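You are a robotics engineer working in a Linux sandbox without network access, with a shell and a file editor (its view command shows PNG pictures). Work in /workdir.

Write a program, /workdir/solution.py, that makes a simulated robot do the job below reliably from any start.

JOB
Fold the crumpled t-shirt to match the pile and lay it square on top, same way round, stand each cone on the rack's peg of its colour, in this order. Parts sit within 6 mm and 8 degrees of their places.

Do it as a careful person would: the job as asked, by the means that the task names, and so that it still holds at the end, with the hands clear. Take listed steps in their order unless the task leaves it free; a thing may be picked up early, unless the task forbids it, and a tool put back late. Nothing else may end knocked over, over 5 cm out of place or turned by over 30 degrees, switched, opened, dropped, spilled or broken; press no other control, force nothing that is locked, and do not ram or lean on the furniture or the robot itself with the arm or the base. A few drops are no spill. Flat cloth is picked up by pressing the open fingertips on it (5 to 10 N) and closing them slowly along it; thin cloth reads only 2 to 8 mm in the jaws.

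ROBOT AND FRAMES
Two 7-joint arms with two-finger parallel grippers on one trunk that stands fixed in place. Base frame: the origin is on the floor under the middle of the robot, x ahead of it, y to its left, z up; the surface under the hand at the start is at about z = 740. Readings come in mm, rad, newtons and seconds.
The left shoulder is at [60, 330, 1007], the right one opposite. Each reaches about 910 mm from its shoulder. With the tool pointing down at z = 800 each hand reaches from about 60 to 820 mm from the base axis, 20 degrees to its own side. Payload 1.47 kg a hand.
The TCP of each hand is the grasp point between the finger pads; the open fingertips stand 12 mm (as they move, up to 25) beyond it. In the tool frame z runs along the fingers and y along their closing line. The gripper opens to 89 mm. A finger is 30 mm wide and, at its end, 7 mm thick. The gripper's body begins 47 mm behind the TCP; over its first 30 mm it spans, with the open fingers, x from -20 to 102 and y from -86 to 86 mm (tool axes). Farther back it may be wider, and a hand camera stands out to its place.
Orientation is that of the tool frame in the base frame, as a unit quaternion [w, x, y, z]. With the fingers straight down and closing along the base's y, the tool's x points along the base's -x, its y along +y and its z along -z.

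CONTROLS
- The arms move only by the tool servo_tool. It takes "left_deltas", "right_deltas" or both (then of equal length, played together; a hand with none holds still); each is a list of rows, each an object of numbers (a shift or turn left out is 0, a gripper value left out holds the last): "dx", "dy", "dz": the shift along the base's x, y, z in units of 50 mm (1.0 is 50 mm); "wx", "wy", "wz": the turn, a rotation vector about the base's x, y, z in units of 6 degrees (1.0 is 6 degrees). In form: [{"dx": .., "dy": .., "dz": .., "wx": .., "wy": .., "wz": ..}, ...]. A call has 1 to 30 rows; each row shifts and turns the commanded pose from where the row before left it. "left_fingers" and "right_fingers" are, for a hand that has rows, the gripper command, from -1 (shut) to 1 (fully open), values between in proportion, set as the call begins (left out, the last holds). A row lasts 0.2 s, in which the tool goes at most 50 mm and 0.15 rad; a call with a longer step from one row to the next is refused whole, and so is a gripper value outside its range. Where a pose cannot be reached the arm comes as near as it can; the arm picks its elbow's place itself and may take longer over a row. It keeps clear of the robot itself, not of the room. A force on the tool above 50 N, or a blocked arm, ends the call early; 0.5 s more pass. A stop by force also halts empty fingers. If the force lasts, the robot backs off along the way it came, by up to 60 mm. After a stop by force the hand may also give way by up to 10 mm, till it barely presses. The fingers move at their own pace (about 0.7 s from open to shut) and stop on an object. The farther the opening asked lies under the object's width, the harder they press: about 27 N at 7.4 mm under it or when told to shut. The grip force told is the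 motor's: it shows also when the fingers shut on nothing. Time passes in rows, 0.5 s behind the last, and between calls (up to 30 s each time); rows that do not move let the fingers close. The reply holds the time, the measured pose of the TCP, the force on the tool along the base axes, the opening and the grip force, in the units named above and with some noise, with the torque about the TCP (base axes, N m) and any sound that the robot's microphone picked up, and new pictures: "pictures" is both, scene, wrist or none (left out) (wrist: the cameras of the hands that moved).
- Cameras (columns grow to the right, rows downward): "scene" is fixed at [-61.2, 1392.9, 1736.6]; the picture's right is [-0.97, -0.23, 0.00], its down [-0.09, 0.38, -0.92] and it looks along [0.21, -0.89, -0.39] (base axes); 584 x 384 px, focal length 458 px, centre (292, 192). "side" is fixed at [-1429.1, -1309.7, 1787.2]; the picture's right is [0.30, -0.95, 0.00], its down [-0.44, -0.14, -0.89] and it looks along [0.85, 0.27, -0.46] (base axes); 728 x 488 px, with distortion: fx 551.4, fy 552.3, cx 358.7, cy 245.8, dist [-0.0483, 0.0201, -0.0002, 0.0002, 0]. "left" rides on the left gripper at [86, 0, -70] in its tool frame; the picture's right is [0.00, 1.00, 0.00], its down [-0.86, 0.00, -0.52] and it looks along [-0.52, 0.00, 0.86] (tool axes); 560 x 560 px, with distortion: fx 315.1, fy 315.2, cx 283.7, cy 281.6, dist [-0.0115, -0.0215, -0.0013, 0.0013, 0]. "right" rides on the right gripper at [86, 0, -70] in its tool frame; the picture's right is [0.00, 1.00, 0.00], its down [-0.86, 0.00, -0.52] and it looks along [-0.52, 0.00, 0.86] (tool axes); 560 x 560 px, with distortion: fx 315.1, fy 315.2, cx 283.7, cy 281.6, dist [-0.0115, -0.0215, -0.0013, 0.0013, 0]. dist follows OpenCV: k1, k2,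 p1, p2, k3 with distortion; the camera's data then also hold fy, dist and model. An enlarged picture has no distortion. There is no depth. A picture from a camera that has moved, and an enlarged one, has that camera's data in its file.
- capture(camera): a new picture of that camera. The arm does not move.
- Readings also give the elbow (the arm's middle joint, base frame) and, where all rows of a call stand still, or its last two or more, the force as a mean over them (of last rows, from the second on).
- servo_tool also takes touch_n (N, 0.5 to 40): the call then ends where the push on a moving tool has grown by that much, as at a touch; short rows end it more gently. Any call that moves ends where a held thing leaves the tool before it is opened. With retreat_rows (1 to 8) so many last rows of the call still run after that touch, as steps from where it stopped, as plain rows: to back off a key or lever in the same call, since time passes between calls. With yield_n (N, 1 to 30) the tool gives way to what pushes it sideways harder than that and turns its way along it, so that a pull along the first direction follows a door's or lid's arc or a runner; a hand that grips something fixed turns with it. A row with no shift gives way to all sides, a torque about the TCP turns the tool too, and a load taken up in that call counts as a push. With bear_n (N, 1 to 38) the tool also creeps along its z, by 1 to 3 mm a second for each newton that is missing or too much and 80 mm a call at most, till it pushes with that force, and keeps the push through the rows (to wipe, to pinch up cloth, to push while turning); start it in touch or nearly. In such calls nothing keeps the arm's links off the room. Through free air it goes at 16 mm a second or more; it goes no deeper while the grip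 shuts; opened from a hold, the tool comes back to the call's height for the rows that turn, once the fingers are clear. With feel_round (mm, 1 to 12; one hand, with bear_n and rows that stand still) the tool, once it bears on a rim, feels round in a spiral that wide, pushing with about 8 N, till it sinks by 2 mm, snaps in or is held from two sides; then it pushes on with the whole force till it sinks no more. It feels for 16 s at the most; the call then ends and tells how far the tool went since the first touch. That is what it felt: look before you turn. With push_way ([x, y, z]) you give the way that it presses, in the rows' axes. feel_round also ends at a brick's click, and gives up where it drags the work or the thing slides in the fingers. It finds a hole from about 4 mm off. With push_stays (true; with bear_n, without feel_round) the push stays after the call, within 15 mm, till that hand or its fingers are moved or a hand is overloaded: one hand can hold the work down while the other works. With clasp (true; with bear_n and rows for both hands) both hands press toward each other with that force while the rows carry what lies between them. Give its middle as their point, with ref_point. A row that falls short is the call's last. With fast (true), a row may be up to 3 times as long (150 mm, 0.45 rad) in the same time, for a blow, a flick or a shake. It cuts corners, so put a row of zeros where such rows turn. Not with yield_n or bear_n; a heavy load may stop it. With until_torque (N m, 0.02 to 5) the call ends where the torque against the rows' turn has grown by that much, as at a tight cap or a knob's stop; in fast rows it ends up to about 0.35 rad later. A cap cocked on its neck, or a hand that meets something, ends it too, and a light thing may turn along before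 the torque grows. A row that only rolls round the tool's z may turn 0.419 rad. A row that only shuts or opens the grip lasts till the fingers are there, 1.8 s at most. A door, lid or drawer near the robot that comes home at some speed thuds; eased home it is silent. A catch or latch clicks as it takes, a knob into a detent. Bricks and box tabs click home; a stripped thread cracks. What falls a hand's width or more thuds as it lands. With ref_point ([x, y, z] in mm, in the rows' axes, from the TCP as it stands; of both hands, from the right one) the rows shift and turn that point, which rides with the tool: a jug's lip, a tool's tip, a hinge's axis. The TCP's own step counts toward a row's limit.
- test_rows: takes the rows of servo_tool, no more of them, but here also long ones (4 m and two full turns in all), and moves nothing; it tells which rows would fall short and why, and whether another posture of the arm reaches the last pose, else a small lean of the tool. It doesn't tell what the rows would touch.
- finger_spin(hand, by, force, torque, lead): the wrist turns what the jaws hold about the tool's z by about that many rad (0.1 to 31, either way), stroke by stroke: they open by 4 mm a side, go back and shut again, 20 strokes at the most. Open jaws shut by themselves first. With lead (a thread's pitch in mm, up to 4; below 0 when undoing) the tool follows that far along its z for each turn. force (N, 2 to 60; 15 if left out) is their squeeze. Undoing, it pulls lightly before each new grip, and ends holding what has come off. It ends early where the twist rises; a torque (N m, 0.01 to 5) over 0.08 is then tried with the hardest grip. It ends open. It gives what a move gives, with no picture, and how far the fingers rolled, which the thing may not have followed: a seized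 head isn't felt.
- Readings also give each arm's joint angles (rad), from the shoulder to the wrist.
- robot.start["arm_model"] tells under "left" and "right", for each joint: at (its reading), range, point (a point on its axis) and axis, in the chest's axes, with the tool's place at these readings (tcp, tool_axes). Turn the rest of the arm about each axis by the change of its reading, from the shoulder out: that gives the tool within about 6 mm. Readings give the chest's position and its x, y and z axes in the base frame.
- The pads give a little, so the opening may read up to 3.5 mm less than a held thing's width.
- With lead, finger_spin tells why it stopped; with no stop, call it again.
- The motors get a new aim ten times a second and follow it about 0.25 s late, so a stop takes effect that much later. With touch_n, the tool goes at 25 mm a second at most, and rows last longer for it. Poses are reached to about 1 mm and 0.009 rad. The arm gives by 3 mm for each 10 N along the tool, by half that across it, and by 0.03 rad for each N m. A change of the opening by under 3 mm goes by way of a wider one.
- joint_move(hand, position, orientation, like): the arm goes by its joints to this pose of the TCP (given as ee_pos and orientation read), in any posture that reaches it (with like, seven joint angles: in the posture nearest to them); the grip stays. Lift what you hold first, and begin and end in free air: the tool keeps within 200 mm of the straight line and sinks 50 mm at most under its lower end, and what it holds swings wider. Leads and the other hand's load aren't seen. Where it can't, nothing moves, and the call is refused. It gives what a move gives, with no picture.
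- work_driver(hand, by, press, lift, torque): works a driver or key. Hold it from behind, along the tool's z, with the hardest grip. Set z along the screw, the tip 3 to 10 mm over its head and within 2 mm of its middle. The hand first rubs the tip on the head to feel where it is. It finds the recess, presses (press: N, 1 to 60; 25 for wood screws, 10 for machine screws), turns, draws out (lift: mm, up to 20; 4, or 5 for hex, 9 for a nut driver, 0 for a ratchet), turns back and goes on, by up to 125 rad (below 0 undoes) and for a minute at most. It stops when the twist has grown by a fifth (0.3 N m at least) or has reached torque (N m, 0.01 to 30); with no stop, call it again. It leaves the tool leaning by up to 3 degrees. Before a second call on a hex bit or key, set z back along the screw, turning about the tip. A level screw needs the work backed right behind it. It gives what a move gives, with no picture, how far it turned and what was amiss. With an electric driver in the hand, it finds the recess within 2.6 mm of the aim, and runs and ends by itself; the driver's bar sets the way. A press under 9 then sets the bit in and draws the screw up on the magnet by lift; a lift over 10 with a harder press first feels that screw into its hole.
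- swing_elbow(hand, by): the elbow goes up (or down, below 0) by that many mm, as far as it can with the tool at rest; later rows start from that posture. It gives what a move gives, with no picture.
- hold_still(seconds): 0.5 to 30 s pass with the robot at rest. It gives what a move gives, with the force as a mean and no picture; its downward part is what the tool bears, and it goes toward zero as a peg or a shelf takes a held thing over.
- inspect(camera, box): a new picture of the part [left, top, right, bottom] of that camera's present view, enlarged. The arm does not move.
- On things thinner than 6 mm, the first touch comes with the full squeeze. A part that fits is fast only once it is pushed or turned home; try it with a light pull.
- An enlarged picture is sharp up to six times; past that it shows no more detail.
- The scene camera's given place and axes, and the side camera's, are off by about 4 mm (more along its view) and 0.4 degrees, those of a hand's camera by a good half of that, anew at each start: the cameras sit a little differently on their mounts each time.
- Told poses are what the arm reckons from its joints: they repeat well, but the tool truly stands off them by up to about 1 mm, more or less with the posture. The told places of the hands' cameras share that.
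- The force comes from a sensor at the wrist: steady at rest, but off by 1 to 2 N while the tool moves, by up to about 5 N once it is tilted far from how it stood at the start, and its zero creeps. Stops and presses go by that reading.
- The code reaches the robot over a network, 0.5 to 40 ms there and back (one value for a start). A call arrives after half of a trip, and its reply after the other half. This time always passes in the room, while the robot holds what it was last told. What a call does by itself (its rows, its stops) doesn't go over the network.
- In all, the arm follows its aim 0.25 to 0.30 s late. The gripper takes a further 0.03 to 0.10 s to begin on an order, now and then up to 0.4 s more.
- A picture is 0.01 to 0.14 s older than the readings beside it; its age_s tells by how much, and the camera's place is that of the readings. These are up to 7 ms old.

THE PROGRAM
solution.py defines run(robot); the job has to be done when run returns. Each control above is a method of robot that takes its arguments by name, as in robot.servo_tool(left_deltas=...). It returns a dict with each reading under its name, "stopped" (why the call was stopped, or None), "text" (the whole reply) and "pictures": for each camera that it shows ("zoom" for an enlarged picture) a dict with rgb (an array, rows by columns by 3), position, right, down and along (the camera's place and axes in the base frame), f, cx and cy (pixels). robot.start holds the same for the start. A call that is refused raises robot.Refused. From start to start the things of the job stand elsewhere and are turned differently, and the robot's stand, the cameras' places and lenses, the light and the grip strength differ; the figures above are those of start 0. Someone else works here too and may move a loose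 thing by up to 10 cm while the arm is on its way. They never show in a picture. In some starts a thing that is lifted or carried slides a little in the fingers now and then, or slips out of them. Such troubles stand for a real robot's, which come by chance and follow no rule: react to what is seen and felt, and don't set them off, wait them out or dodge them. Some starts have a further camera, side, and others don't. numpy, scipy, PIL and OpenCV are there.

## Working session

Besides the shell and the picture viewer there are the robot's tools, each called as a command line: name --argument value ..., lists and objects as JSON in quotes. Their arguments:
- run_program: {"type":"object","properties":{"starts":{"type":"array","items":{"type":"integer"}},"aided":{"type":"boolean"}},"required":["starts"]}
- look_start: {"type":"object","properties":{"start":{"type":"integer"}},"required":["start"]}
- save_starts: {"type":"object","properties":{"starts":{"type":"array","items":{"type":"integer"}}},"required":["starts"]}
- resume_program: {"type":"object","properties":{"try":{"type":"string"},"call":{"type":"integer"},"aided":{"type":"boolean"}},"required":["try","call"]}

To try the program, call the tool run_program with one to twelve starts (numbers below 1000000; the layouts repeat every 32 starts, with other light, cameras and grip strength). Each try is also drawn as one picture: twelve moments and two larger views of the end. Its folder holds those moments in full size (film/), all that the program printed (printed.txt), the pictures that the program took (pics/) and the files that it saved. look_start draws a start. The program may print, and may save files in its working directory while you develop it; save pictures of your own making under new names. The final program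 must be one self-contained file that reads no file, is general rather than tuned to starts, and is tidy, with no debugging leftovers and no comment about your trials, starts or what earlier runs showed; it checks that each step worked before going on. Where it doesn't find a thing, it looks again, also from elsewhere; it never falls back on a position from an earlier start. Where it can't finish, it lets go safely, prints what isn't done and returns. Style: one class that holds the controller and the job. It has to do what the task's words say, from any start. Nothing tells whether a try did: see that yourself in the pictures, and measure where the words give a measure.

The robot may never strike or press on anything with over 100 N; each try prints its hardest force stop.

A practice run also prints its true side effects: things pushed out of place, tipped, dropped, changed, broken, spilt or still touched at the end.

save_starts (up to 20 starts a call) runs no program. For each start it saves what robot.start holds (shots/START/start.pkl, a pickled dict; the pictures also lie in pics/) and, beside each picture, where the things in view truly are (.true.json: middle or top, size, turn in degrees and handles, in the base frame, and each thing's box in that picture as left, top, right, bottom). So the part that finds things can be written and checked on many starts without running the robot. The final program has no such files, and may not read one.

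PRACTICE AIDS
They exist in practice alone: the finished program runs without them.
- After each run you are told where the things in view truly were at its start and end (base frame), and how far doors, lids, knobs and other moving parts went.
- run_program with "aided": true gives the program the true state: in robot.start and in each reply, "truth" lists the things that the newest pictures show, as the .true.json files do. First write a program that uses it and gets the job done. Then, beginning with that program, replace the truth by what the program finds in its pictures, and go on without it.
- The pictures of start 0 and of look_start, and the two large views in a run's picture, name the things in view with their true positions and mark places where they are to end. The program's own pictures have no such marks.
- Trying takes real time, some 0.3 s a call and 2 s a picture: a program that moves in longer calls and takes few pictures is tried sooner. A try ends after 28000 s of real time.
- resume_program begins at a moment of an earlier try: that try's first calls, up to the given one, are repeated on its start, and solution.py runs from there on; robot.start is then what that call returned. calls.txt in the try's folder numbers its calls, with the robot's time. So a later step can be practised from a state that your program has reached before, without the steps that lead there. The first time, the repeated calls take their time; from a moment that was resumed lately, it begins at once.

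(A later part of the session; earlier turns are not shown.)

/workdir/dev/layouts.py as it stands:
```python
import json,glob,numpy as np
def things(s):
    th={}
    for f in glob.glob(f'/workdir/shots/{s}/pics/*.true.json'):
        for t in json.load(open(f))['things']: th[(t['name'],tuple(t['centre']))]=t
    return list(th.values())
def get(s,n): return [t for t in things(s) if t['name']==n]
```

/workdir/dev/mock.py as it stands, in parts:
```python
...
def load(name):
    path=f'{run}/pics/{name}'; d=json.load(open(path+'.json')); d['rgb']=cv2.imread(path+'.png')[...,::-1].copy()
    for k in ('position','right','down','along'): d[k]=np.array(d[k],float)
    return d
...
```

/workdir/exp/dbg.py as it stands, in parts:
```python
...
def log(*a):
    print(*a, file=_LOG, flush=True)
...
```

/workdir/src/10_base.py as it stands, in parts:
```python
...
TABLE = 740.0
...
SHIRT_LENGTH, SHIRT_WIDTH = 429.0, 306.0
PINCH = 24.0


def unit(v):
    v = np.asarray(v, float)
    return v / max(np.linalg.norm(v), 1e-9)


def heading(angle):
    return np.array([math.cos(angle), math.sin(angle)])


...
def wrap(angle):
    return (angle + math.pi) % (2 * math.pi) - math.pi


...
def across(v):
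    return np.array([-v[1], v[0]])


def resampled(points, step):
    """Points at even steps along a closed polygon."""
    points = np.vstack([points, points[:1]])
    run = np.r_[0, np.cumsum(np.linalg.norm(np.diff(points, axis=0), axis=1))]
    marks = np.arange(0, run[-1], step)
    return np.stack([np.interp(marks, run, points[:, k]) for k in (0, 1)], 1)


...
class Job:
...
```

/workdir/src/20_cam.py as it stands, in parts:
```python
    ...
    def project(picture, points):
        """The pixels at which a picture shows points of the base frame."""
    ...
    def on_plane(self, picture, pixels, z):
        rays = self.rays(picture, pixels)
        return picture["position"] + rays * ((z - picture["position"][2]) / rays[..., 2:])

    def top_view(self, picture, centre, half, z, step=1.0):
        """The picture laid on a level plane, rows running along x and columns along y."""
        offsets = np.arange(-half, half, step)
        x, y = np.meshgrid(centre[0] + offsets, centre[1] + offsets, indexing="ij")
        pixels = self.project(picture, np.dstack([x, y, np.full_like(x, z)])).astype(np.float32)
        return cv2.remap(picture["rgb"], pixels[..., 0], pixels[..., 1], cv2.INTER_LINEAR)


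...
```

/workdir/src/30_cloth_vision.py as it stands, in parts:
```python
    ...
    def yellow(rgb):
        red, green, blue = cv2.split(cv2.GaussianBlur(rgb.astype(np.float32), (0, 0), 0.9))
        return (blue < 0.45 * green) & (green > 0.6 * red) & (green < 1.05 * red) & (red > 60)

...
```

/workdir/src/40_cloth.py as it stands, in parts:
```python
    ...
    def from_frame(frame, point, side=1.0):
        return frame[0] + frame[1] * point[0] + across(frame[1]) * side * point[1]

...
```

View /workdir/dev/v.jpg

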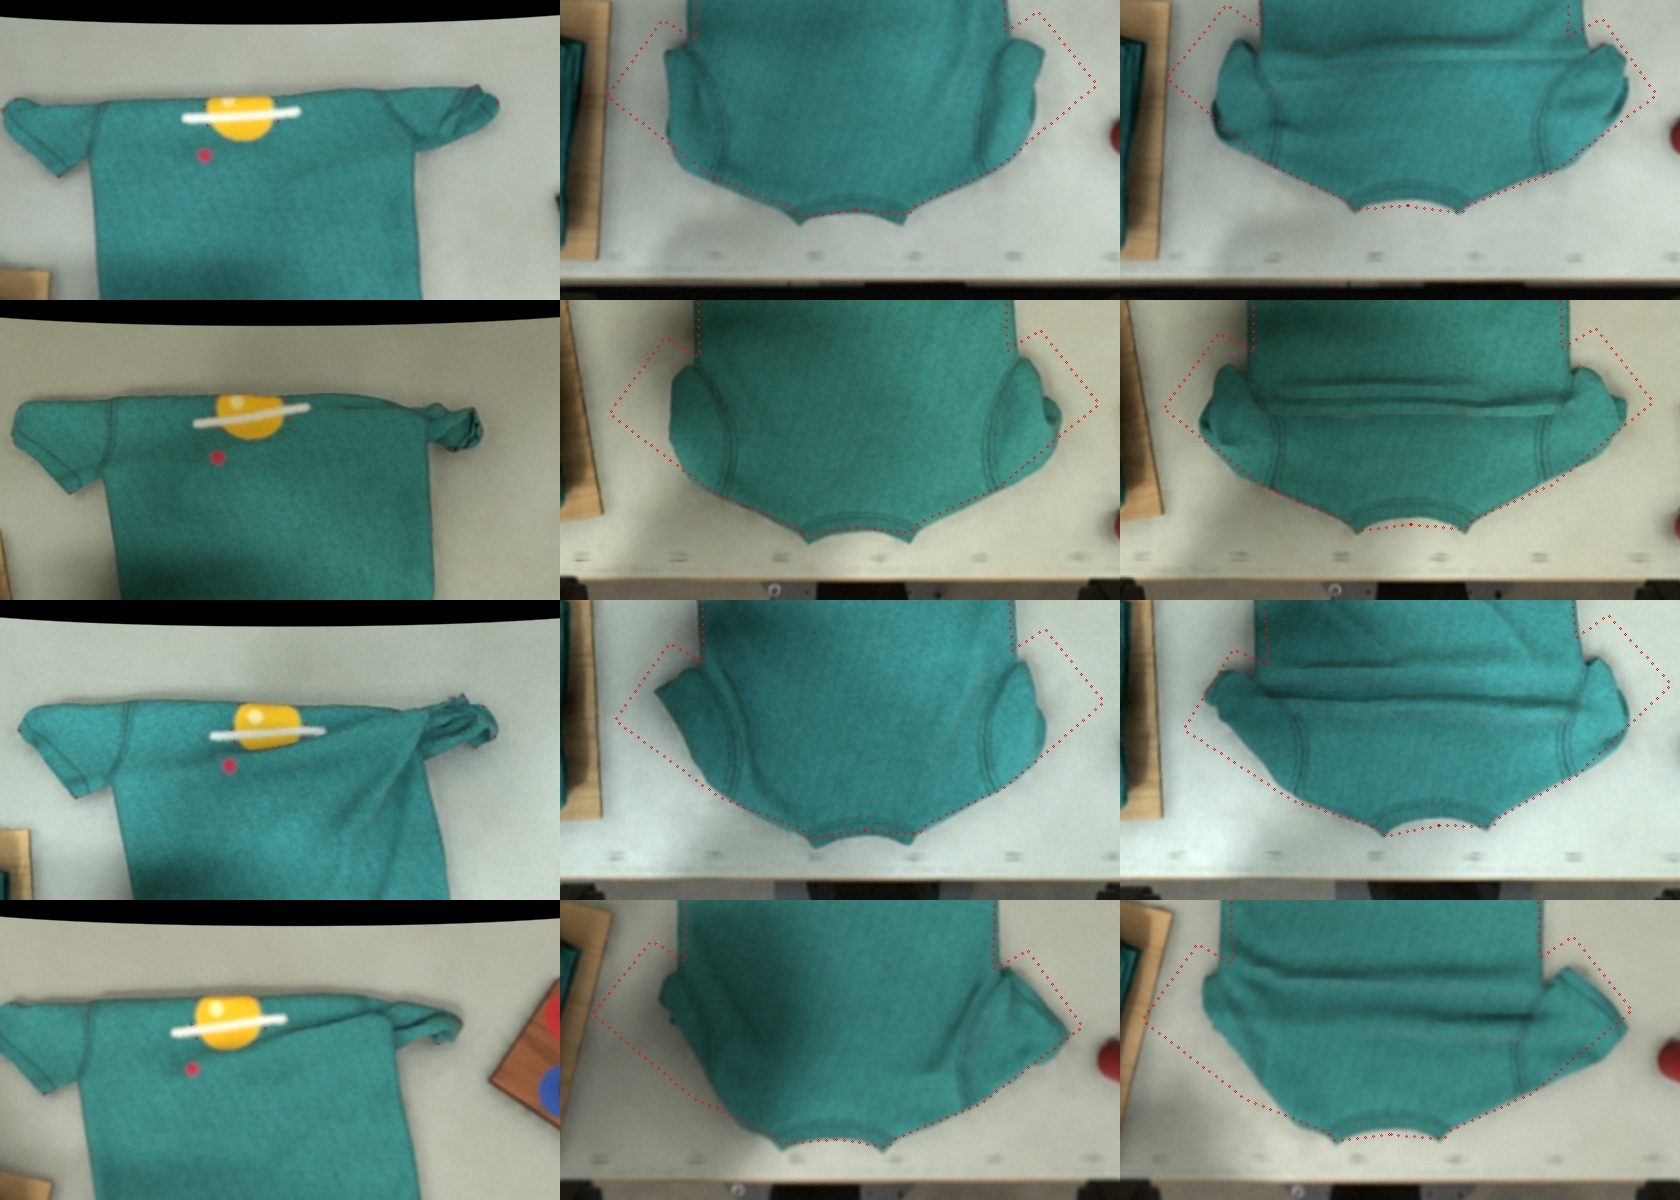

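```bash
cd /workdir
python3 - <<'E'
import pickle,cv2,numpy as np
rows=[]
for s in (1,13,20,26):
    d=pickle.load(open(f'/workdir/runs/009_start{s}/data.pkl','rb'))
    if s==1:
        for k,(p,t) in d.items(): print(k,p['position'].round(),p['along'].round(2),p['rgb'].shape)
        for t in d['rack'][1]+d['cones'][1]:
            if 'rack' in t['name'] or 'cone' in t['name'] or 'board' in t['name']: print({k:v for k,v in t.items() if k!='box'})
    rows.append(np.hstack([d[k][0]['rgb'][::-1,::-1] for k in ('right','rack','cones')]))
im=np.vstack(rows[:3]); cv2.imwrite('/workdir/dev/v.jpg',im[...,::-1],[1,92])
E
```

```text
Traceback (most recent call last):
  File "<stdin>", line 6, in <module>
ValueError: too many values to unpack (expected 2)
```

View /workdir/dev/v.jpg

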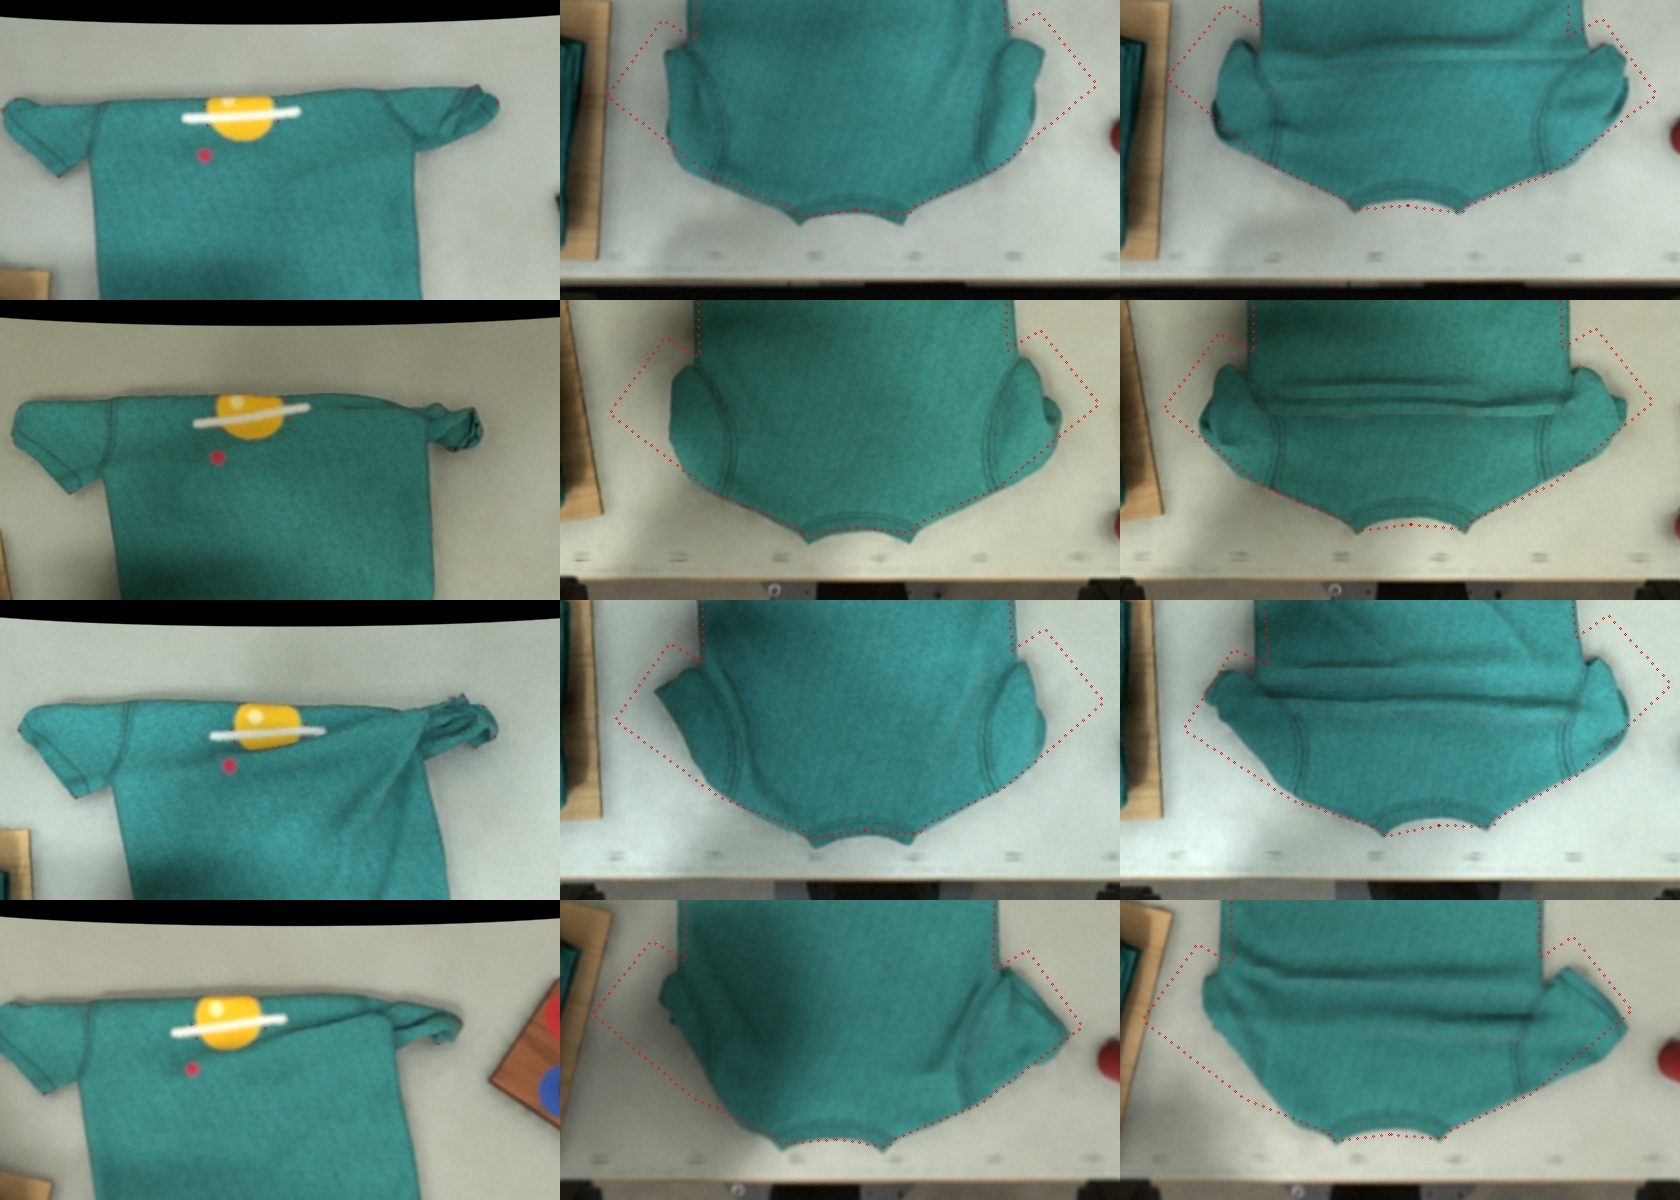

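```bash
cd /workdir && python3 - <<'E'
import pickle,cv2,numpy as np
rows=[]
for s in (1,20):
    d=pickle.load(open(f'/workdir/runs/009_start{s}/data.pkl','rb'))
    if s==1:
        for k,v in d.items():
            if isinstance(v,tuple) and len(v)==2: print(k,v[0]['position'].round(),v[0]['along'].round(2),v[0]['rgb'].shape)
            else: print(k,type(v))
        for t in d['cones'][1]:
            if 'rack' in t['name'] or 'cone' in t['name'] or 'board' in t['name']: print({k:v for k,v in t.items() if k!='box'})
    rows.append(np.hstack([d[k][0]['rgb'][::-1,::-1] for k in ('right','rack','cones')]))
im=np.vstack(rows[:3]); cv2.imwrite('/workdir/dev/v.jpg',im[...,::-1],[1,92])
E
```

```text
start <class 'list'>
left [ 625.  330. 1279.] [-0.27  0.   -0.96] (560, 560, 3)
right [ 622. -450. 1280.] [-0.27 -0.   -0.96] (560, 560, 3)
leftz [ 625.  330. 1279.] [-0.27  0.   -0.96] (560, 560, 3)
rightz [ 622. -450. 1280.] [-0.27 -0.   -0.96] (560, 560, 3)
heap [ 646.  466. 1200.] [-0.09  0.   -1.  ] (560, 560, 3)
rack [ 518. -275. 1101.] [-0.09 -0.   -1.  ] (560, 560, 3)
pile [ 359.  470. 1220.] [-0.27 -0.   -0.96] (560, 560, 3)
cones [ 310. -324. 1219.] [-0.26  0.   -0.96] (560, 560, 3)
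{'name': 'peg rack', 'centre': [551.0, -276.0, 768.0], 'size': [205.0, 125.0, 56.0], 'yaw': -137.0, 'tilt': 0, 'foot_top_z': [740.0, 796.0]}
{'name': 'batch thread cone', 'centre': [236.0, -291.0, 786.0], 'size': [42.0, 42.0, 85.0], 'yaw': 62.0, 'tilt': 11, 'foot_top_z': [739.0, 833.0]}
{'name': 'batch thread cone', 'centre': [270.0, -145.0, 782.0], 'size': [41.0, 41.0, 85.0], 'yaw': -52.0, 'tilt': 0, 'foot_top_z': [740.0, 825.0]}
{'name': 'batch thread cone', 'centre': [311.0, -154.0, 756.0], 'size': [39.0, 39.0, 85.0], 'yaw': 4.0, 'tilt': 94, 'foot_top_z': [726.0, 786.0]}
{'name': 'batch thread cone', 'centre': [364.0, -531.0, 782.0], 'size': [38.0, 38.0, 85.0], 'yaw': 146.0, 'tilt': 0, 'foot_top_z': [740.0, 825.0]}
{'name': 'batch thread cone', 'centre': [279.0, -499.0, 755.0], 'size': [36.0, 36.0, 85.0], 'yaw': 179.0, 'tilt': 94, 'foot_top_z': [731.0, 779.0]}
{'name': 'thread board', 'centre': [317.0, -325.0, 743.0], 'size': [205.0, 125.0, 6.0], 'yaw': -90.0, 'tilt': 0, 'foot_top_z': [740.0, 746.0]}
{'name': 't-shirt board', 'centre': [364.0, 468.0, 743.0], 'size': [220.0, 260.0, 6.0], 'yaw': -85.0, 'tilt': 0, 'foot_top_z': [740.0, 746.0]}
```

View /workdir/dev/v.jpg

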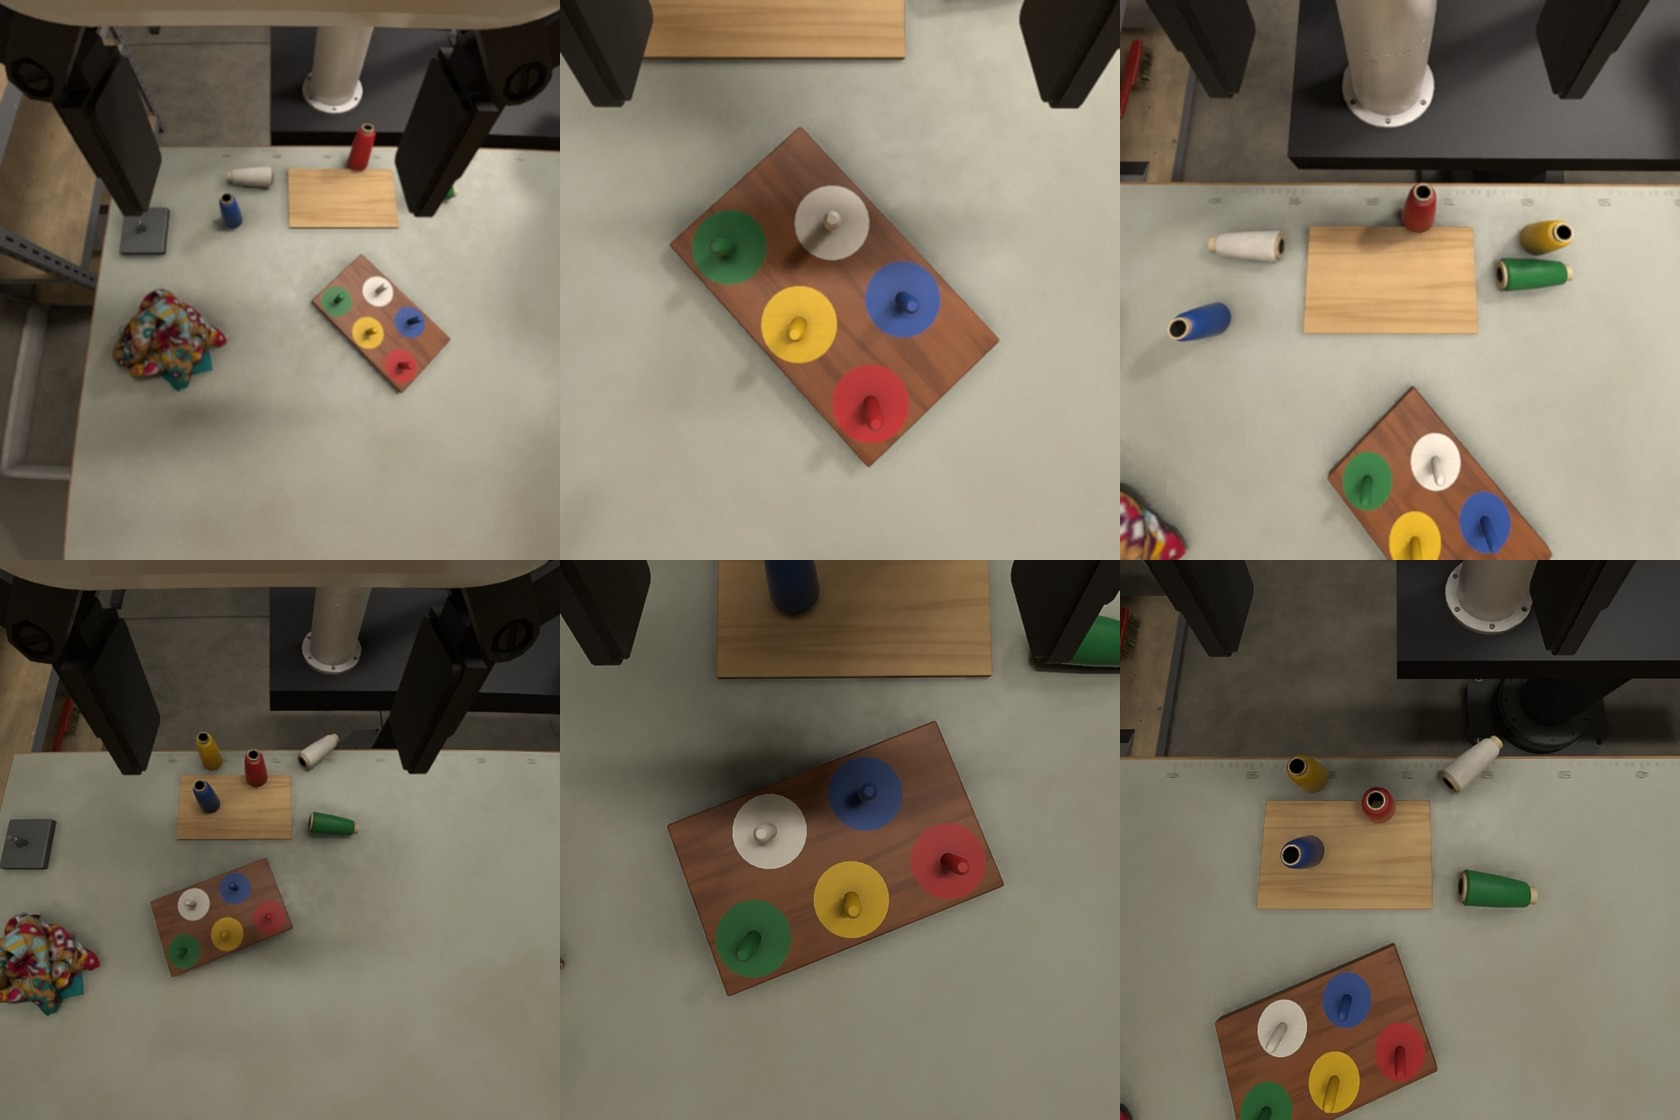

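```bash
cd /workdir && cat > dev/lib.py <<'E'
import glob,pickle,json,cv2,numpy as np,math,sys
sys.path.insert(0,'/workdir/dev')
exec(compile(''.join(open(f).read() for f in sorted(glob.glob('/workdir/src/[0-8]*.py'))),'src','exec'))
J=Job.__new__(Job)
def load(path):
    d=json.load(open(path+'.json')); d['rgb']=cv2.imread(path+'.png')[...,::-1].copy()
    for k in ('position','right','down','along'): d[k]=np.array(d[k],float)
    return d
def show(ims,cols,size=None,name='v'):
    if size: ims=[cv2.resize(i,(size,size*i.shape[0]//i.shape[1]),interpolation=cv2.INTER_AREA if size<i.shape[1] else cv2.INTER_CUBIC) for i in ims]
    ims=list(ims)+[np.zeros_like(ims[0])]*(-len(ims)%cols)
    cv2.imwrite(f'/workdir/dev/{name}.jpg',np.vstack([np.hstack(ims[i:i+cols]) for i in range(0,len(ims),cols)])[...,::-1],[1,92])
E
python3 - <<'E'
exec(open('/workdir/dev/lib.py').read())
ims=[]
def grid(im,step,half):
    im=im.copy()
    for k in range(-half,half+1,10):
        p=int((k+half)/step)
        im[p:p+1,::6]=(0,255,255) if k else (255,0,255); im[::6,p:p+1]=(0,255,255) if k else (255,0,255)
    return im
def view(p,c,a,half,z,step):
    o=np.arange(-half,half,step); v,u=np.meshgrid(o,o,indexing='ij'); w=heading(a)
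    P=np.array(c)[None,None,:2]+u[...,None]*w+v[...,None]*across(w)
    px=J.project(p,np.dstack([P,np.full_like(u,z)])).astype(np.float32); return cv2.remap(p['rgb'],px[...,0],px[...,1],cv2.INTER_CUBIC)
for s in (1,20):
    d=pickle.load(open(f'/workdir/runs/009_start{s}/data.pkl','rb'))
    p,T=d['rack']; r=[t for t in T if 'rack' in t['name']][0]
    ims.append(grid(view(p,r['centre'],math.radians(r['yaw']),110,752,0.5),0.5,110))
    p,T=d['cones']
    for t in T:
        if 'batch' in t['name'] and t['tilt']>80:
            ims.append(grid(view(p,t['centre'],math.radians(t['yaw']),55,757,0.25),0.25,55)); print(s,t['centre'],t['yaw'],t['size'])
    t=[t for t in T if 'batch' in t['name'] and t['size'][0]==42][0]; print(t['centre'],t['tilt'],t['yaw'])
    ims.append(grid(view(p,t['centre'],0,55,827,0.25),0.25,55))
show(ims,4)
E
```

```text
1 [311.0, -154.0, 756.0] 4.0 [39.0, 39.0, 85.0]
1 [279.0, -499.0, 755.0] 179.0 [36.0, 36.0, 85.0]
[236.0, -291.0, 786.0] 11 62.0
20 [458.0, -349.0, 757.0] -10.0 [39.0, 39.0, 85.0]
20 [309.0, -368.0, 755.0] -122.0 [36.0, 36.0, 85.0]
[362.0, -486.0, 788.0] 0 9.0
```

View /workdir/dev/v.jpg

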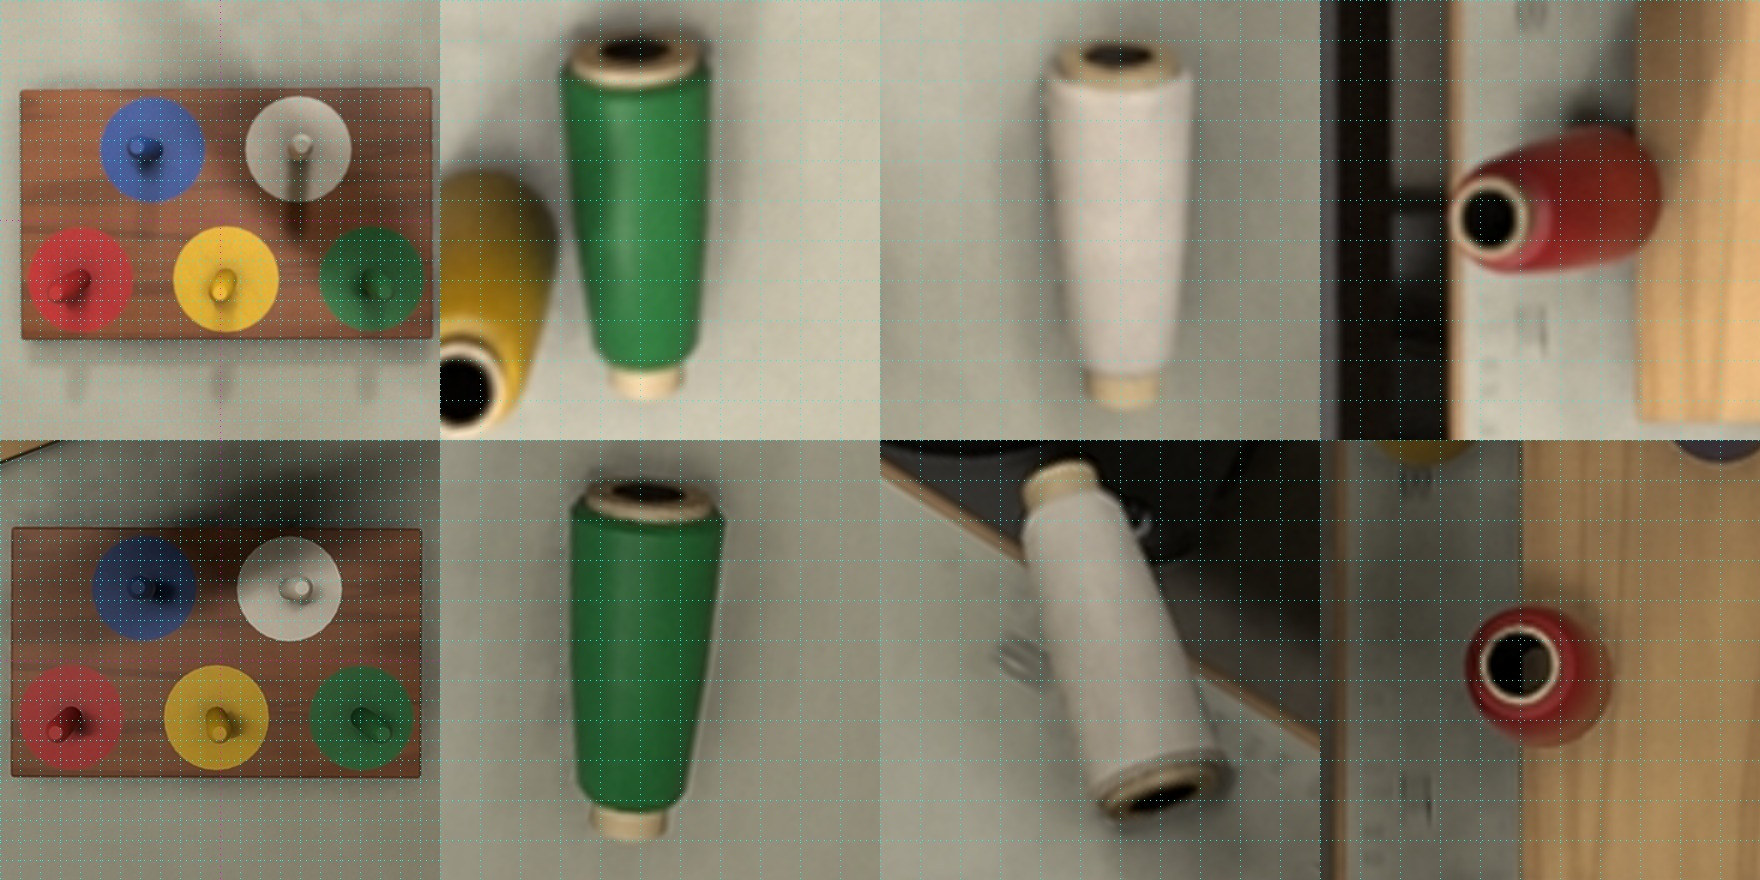

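```bash
cd /workdir
python3 - <<'E'
s=open('/workdir/src/10_base.py').read()
s=s.replace('''PINCH = 24.0
''','''PINCH = 24.0

RACK_TOP = TABLE + 12.0
RACK_SIZE = np.array([205.0, 125.0])
PEGS = {"red": (-73.0, 30.0), "yellow": (0.0, 30.0), "green": (73.0, 30.0), "blue": (-36.5, -36.0), "white": (36.5, -36.0)}
CONE_RADIUS = {"red": 21.0, "yellow": 20.5, "green": 19.5, "blue": 19.0, "white": 18.0}
CONE_HEIGHT = 85.0
CIRCLE = np.array([[math.cos(k * math.pi / 16), math.sin(k * math.pi / 16)] for k in range(32)])
UP = np.array([0.0, 0.0, 1.0])
''')
open('/workdir/src/10_base.py','w').write(s)
E
cat > src/50_cone_vision.py <<'E'

    # ---- seeing the rack and the cones ----

    @staticmethod
    def tints(rgb):
        """For each colour of the cones, where a picture or a list of pixels shows it."""
        red, green, blue = np.moveaxis(np.log(rgb.astype(np.float32) + 8), -1, 0)
        warm, cool = red - green, blue - green
        return {"red": (warm > 0.7) & (cool > -0.45),
                "yellow": (cool < -0.75) & (warm > -0.1) & (warm < 0.6),
                "green": (warm < -0.3) & (cool < -0.2),
                "blue": (cool > 0.25) & (warm < -0.05),
                "white": (abs(warm - 0.04) < 0.2) & (abs(cool + 0.06) < 0.24) & (green > 3.9)}

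    @staticmethod
    def slopes(picture, blur):
        """How hue and brightness change along a picture's rows and columns."""
        red, green, blue = cv2.split(np.log(cv2.GaussianBlur(picture["rgb"].astype(np.float32), (0, 0), blur) + 12))
        shades = np.dstack([red - green, blue - green, 0.5 * green])
        return [cv2.Sobel(shades, cv2.CV_32F, *order) * blur / 8 for order in ((1, 0), (0, 1))]

    @staticmethod
    def sample(image, pixels):
        pixels = np.asarray(pixels, np.float32).reshape(1, -1, 2)
        return cv2.remap(image, pixels[..., 0], pixels[..., 1], cv2.INTER_LINEAR)[0]

    def sharpness(self, slopes, loop):
        """How well a closed line of pixels follows edges in a picture, from 0 to 1."""
        along = np.roll(loop, -1, 0) - np.roll(loop, 1, 0)
        along /= np.linalg.norm(along, axis=1, keepdims=True) + 1e-6
        step = np.linalg.norm(self.sample(slopes[0], loop) * along[:, 1:] - self.sample(slopes[1], loop) * along[:, :1], axis=1)
        return np.mean(step / (step + 0.06))

    def settle(self, pictures, loops, guess, stages):
        """Shifts a model till its lines, which loops gives for a picture and a guess, follow the pictures' edges."""
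        guess = np.array(guess, float)
        for blur, step in stages:
            slopes = [self.slopes(picture, blur) for picture in pictures]

            def misfit(trial):
                return -np.mean([self.sharpness(own, loop) for picture, own in zip(pictures, slopes) for loop in loops(picture, trial)])

            best = optimize.minimize(misfit, guess, method="Nelder-Mead", options={
                "initial_simplex": guess + np.vstack([np.zeros(len(guess)), np.eye(len(guess)) * step]), "xatol": 0.1, "fatol": 1e-3})
            guess = best.x
        return guess, -best.fun

    def pegs(self, rack):
        """Where the pegs of a rack stand; a rack is its x, its y and a hundred times its turn."""
        return {colour: self.from_frame((rack[:2], heading(rack[2] / 100)), place) for colour, place in PEGS.items()}

    def rack_box(self, rack, margin=0.0):
        half = RACK_SIZE / 2 + margin
        return np.array([self.from_frame((rack[:2], heading(rack[2] / 100)), half * signs) for signs in ((1, 1), (1, -1), (-1, -1), (-1, 1))])

    def rack_in(self, picture, near):
        """The rack that a picture shows, or None."""
        top = self.top_view(picture, near, 390, RACK_TOP, 3.0)
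        red, green, blue = np.moveaxis(np.log(top + 8.0), -1, 0)
        wood = (red - green > 0.25) & (red - green < 0.8) & (blue - green < -0.05) & (blue - green > -0.6)
        shares = {colour: ndimage.uniform_filter(mask.astype(np.float32), 13) for colour, mask in self.tints(top).items()}
        parts = [(shares[colour], place) for colour, place in PEGS.items()]
        parts += [(ndimage.uniform_filter(wood.astype(np.float32), 9), (end, -36.0)) for end in (-84.0, 84.0)]
        best = (4.2, None)
        for angle in np.arange(0.0, 2 * math.pi, 0.07):
            score = sum(np.roll(share, -np.round(self.from_frame((0.0, heading(angle)), place) / 3).astype(int), (0, 1)) for share, place in parts)
            if score.max() > best[0]:
                best = (score.max(), [*(np.array(np.unravel_index(score.argmax(), score.shape)) * 3.0 + near - 390), angle * 100])
        return best[1] and self.settle([picture], self.disc_loops, best[1], ((2.5, 4.0), (1.2, 1.0)))[0]

    def disc_loops(self, picture, rack):
        return [self.project(picture, np.c_[peg + 26.0 * CIRCLE, np.full(len(CIRCLE), RACK_TOP)]) for peg in self.pegs(rack).values()]

    def cone_loop(self, picture, colour, base, axis):
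        """The outline of a cone's thread in a picture."""
        first = unit(np.cross(axis, [0.6, 0.8, 0.0] if axis[2] > 0.7 else UP))
        ring = CIRCLE @ np.array([first, np.cross(axis, first)]) * CONE_RADIUS[colour]
        points = np.vstack([base + axis * height + ring * share for height, share in ((4, 0.92), (9, 1.0), (72, 0.72), (77, 0.6))])
        hull = cv2.convexHull(self.project(picture, points).astype(np.float32))[:, 0]
        return resampled(hull, cv2.arcLength(hull, True) / 59.5)

    def holes_in(self, picture, near):
        """The pixels of dark holes in pale rings, as the tops of standing cones show them."""
        z = TABLE + CONE_HEIGHT + 2
        top = cv2.GaussianBlur(np.log(self.top_view(picture, near, 400, z).mean(2).astype(np.float32) + 8), (0, 0), 0.6)
        shifts = [[np.roll(top, np.round(way * radius).astype(int), (0, 1)) for radius in (4.0, 8.0, 9.5)] for way in CIRCLE[::2]]
        rises = np.sort([np.maximum(inner, outer) - np.maximum(dark, top) for dark, inner, outer in shifts], axis=0)
        score = cv2.GaussianBlur(rises[1:8].mean(0), (0, 0), 1.0)
        found = []
        for peak in np.argwhere((score > 0.55) & (score == ndimage.maximum_filter(score, 21))):
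            if peak.min() > 12 and peak.max() < 788:
                patch = top[peak[0] - 9:peak[0] + 10, peak[1] - 9:peak[1] + 10]
                labels = ndimage.label(patch < top[tuple(peak)] + np.median(rises[:, peak[0], peak[1]]) * 0.7)[0]
                hole = (labels == labels[9, 9]) & (np.hypot(*np.mgrid[-9:10, -9:10]) < 9.5)
                found.append(self.project(picture, [*(np.argwhere(hole).mean(0) + peak - 9 + near - 400), z]))
        return found

    def standing_in(self, picture, near):
        """The colours and the tops of the standing cones in a picture."""
        found = []
        for pixel in self.holes_in(picture, near):
            top = self.on_plane(picture, pixel, TABLE + CONE_HEIGHT + 2)
            points = np.vstack([top + np.c_[CIRCLE * radius, np.full(len(CIRCLE), -drop)] for radius, drop in ((12, 10), (12, 25), (12, 45))])
            pixels = self.project(picture, points)
            rim = np.linalg.norm(self.on_plane(picture, pixels, top[2]) - top, axis=1) > 10.5
            shares = {colour: mask[rim].mean() for colour, mask in self.tints(self.sample(picture["rgb"], pixels)).items()}
            colour = max(shares, key=lambda colour: shares[colour] * (0.4 if colour == "white" else 1.0))
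            if shares[colour] > 0.25:
                found.append((colour, top))
        return found
E
cat > dev/tv.py <<'E'
exec(open('/workdir/dev/lib.py').read())
from layouts import get
import time
COL={42:'red',41:'yellow',39:'green',38:'blue',36:'white'}
def data():
    for f in sorted(glob.glob('/workdir/runs/009_start*/data.pkl')):
        d=pickle.load(open(f,'rb')); s=int(f.split('start')[1].split('/')[0])
        T=list({(t['name'],tuple(t['centre'])):t for k in ('right','cones','rack') for t in d[k][1]}.values())
        for k in ('right','cones'): yield f'9.{s}{k[0]}',d[k][0],T
    for f in sorted(glob.glob('/workdir/runs/01[14]_start*/pics/001_right.png')):
        s=int(f.split('start')[1].split('/')[0])
        if f.count('014') and s!=1: continue
        yield f'11.{s}',load(f[:-4]),get(s,'peg rack')+get(s,'batch thread cone')
if __name__=='__main__':
  for name,p,T in data():
    near=J.on_plane(p,np.array([p['cx'],p['cy']]),TABLE)[:2].round()
    t0=time.time(); r=J.rack_in(p,near); R=[t for t in T if t['name']=='peg rack']
    out=name+' rack '+('None' if r is None else str((r[:2]-R[0]['centre'][:2]).round(1))+'%.1f'%math.degrees(wrap(r[2]/100-math.radians(R[0]['yaw']))) if R else '?')
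    C={COL[int(t['size'][0])]:t for t in T if 'batch' in t['name']}
    F=J.standing_in(p,near)
    for c,top in F:
        e=np.linalg.norm(top[:2]-C[c]['centre'][:2]) if c in C else -1
        out+=' %s%.0f%s'%(c[0],e,'!' if e>18 or C.get(c,{'tilt':0})['tilt']>50 else '')
    out+='  miss: '+' '.join(c for c in C if C[c]['tilt']<50 and c not in [f[0] for f in F])
    print(out,'%.1fs'%(time.time()-t0))
E
python3 dev/tv.py
```

```text
9.1r rack [-4.1 -0.7]-0.1 b6 w249! r462!  miss: yellow 0.4s
9.1c rack [-1.  -2.8]-0.4 r13 y5 b5  miss:  0.2s
9.13r rack [ 0.5 -3.3]0.4 y6 r8 b0  miss: white 0.2s
9.13c rack [-0.7 -4.3]0.4 y1 r6 w2 b4  miss:  0.2s
9.17r rack [-2.4 -3.5]0.1 r5 w4 y5 g3 r402!  miss:  0.2s
9.17c rack [-2.7 -1.6]0.3 r3 w261! w1 y3 g2  miss:  0.2s
9.18r rack [2.5 4.3]0.3 b2 w350! w177! w1 y3  miss: red 0.2s
9.18c rack [2.7 3. ]0.3 b3 r11 w3 y5  miss:  0.2s
9.20r rack [-2.  2.]0.2 y4 r7 w71! b6  miss:  0.3s
9.20c rack [-1.3  2.2]0.0 y5 r7 b5  miss:  0.2s
9.21r rack [3.2 0.1]-0.6 g4 y1 r2 r192!  miss: blue white 0.2s
9.21c rack [ 2.7 -2.7]-0.4 w3 b2 g3 y3 r4  miss:  0.2s
9.24r rack [2.4 3.6]0.6 r5 w3 y1 g1 b5  miss:  0.2s
9.24c rack [2.4 3.5]0.9 r3 w3 y1 g1 b3  miss:  0.2s
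9.26r rack [1.  0.6]0.3 w3 r2 y2 r434!  miss:  0.2s
9.26c rack [0.9 0.7]0.4 w3 r3 y4  miss:  0.2s
9.27r rack [-0.4 -4.7]0.3 b6 w1 g7 y2 r6 r439!  miss:  0.3s
9.27c rack [-0.8 -5.5]0.2 b2 w2 g4 y1 r4  miss:  0.3s
9.29r rack [ 5.1 -3. ]0.2 b2 r7 y3 g7 w3  miss:  0.3s
9.29c rack [ 6.5 -1.4]0.5 b2 r7 y3 g8 w3  miss:  0.3s
9.31r rack [-0.3 -7. ]-0.2 w10 g5 w597! b4 r10 r492!  miss:  0.3s
9.31c rack [-0.8 -5.2]-0.4 w7 g4 b3 r8  miss:  0.3s
11.1 rack [-3.9 -1.3]-0.1 w241! b5 r462!  miss: yellow 0.3s
11.11 rack [1.8 1.5]-0.1 y4 r1 w288! w2 b2 r508!  miss: green 0.3s
11.12 rack [0.5 5.2]-0.1 r1 y1 b4 g1 r275! w1 r396!  miss:  0.3s
11.13 rack [ 0.4 -4.8]0.2 y4 r7 b1  miss: white 0.3s
11.14 rack [1.8 4. ]-0.3 y5 g6 r13 b6 w5  miss:  0.3s
11.17 rack [-2.7 -3.5]0.1 r5 w4 y5 g3  miss:  0.3s
11.2 rack [-7.8  3. ]0.2 y4 r4 g6 b5 w5 r499!  miss:  0.3s
11.22 rack [2.  0.2]0.3 b3 g2 y2 r2 w4  miss:  0.3s
11.24 rack [2.9 3.8]0.6 r5 w3 y2 g1 b4  miss:  0.3s
11.5 rack [ 0.6 -0.7]-0.3 r9 y12 b4 w3 g2  miss:  0.3s
11.8 rack [3.7 0.9]0.1 w1 y2 g4 r2 b3  miss:  0.3s
11.9 rack [ 3.4 -1.8]0.0 w1 r9 y10 g1  miss: blue 0.3s
11.1 rack [-3.9 -1.3]-0.1 w241! b5 r462!  miss: yellow 0.3s
```

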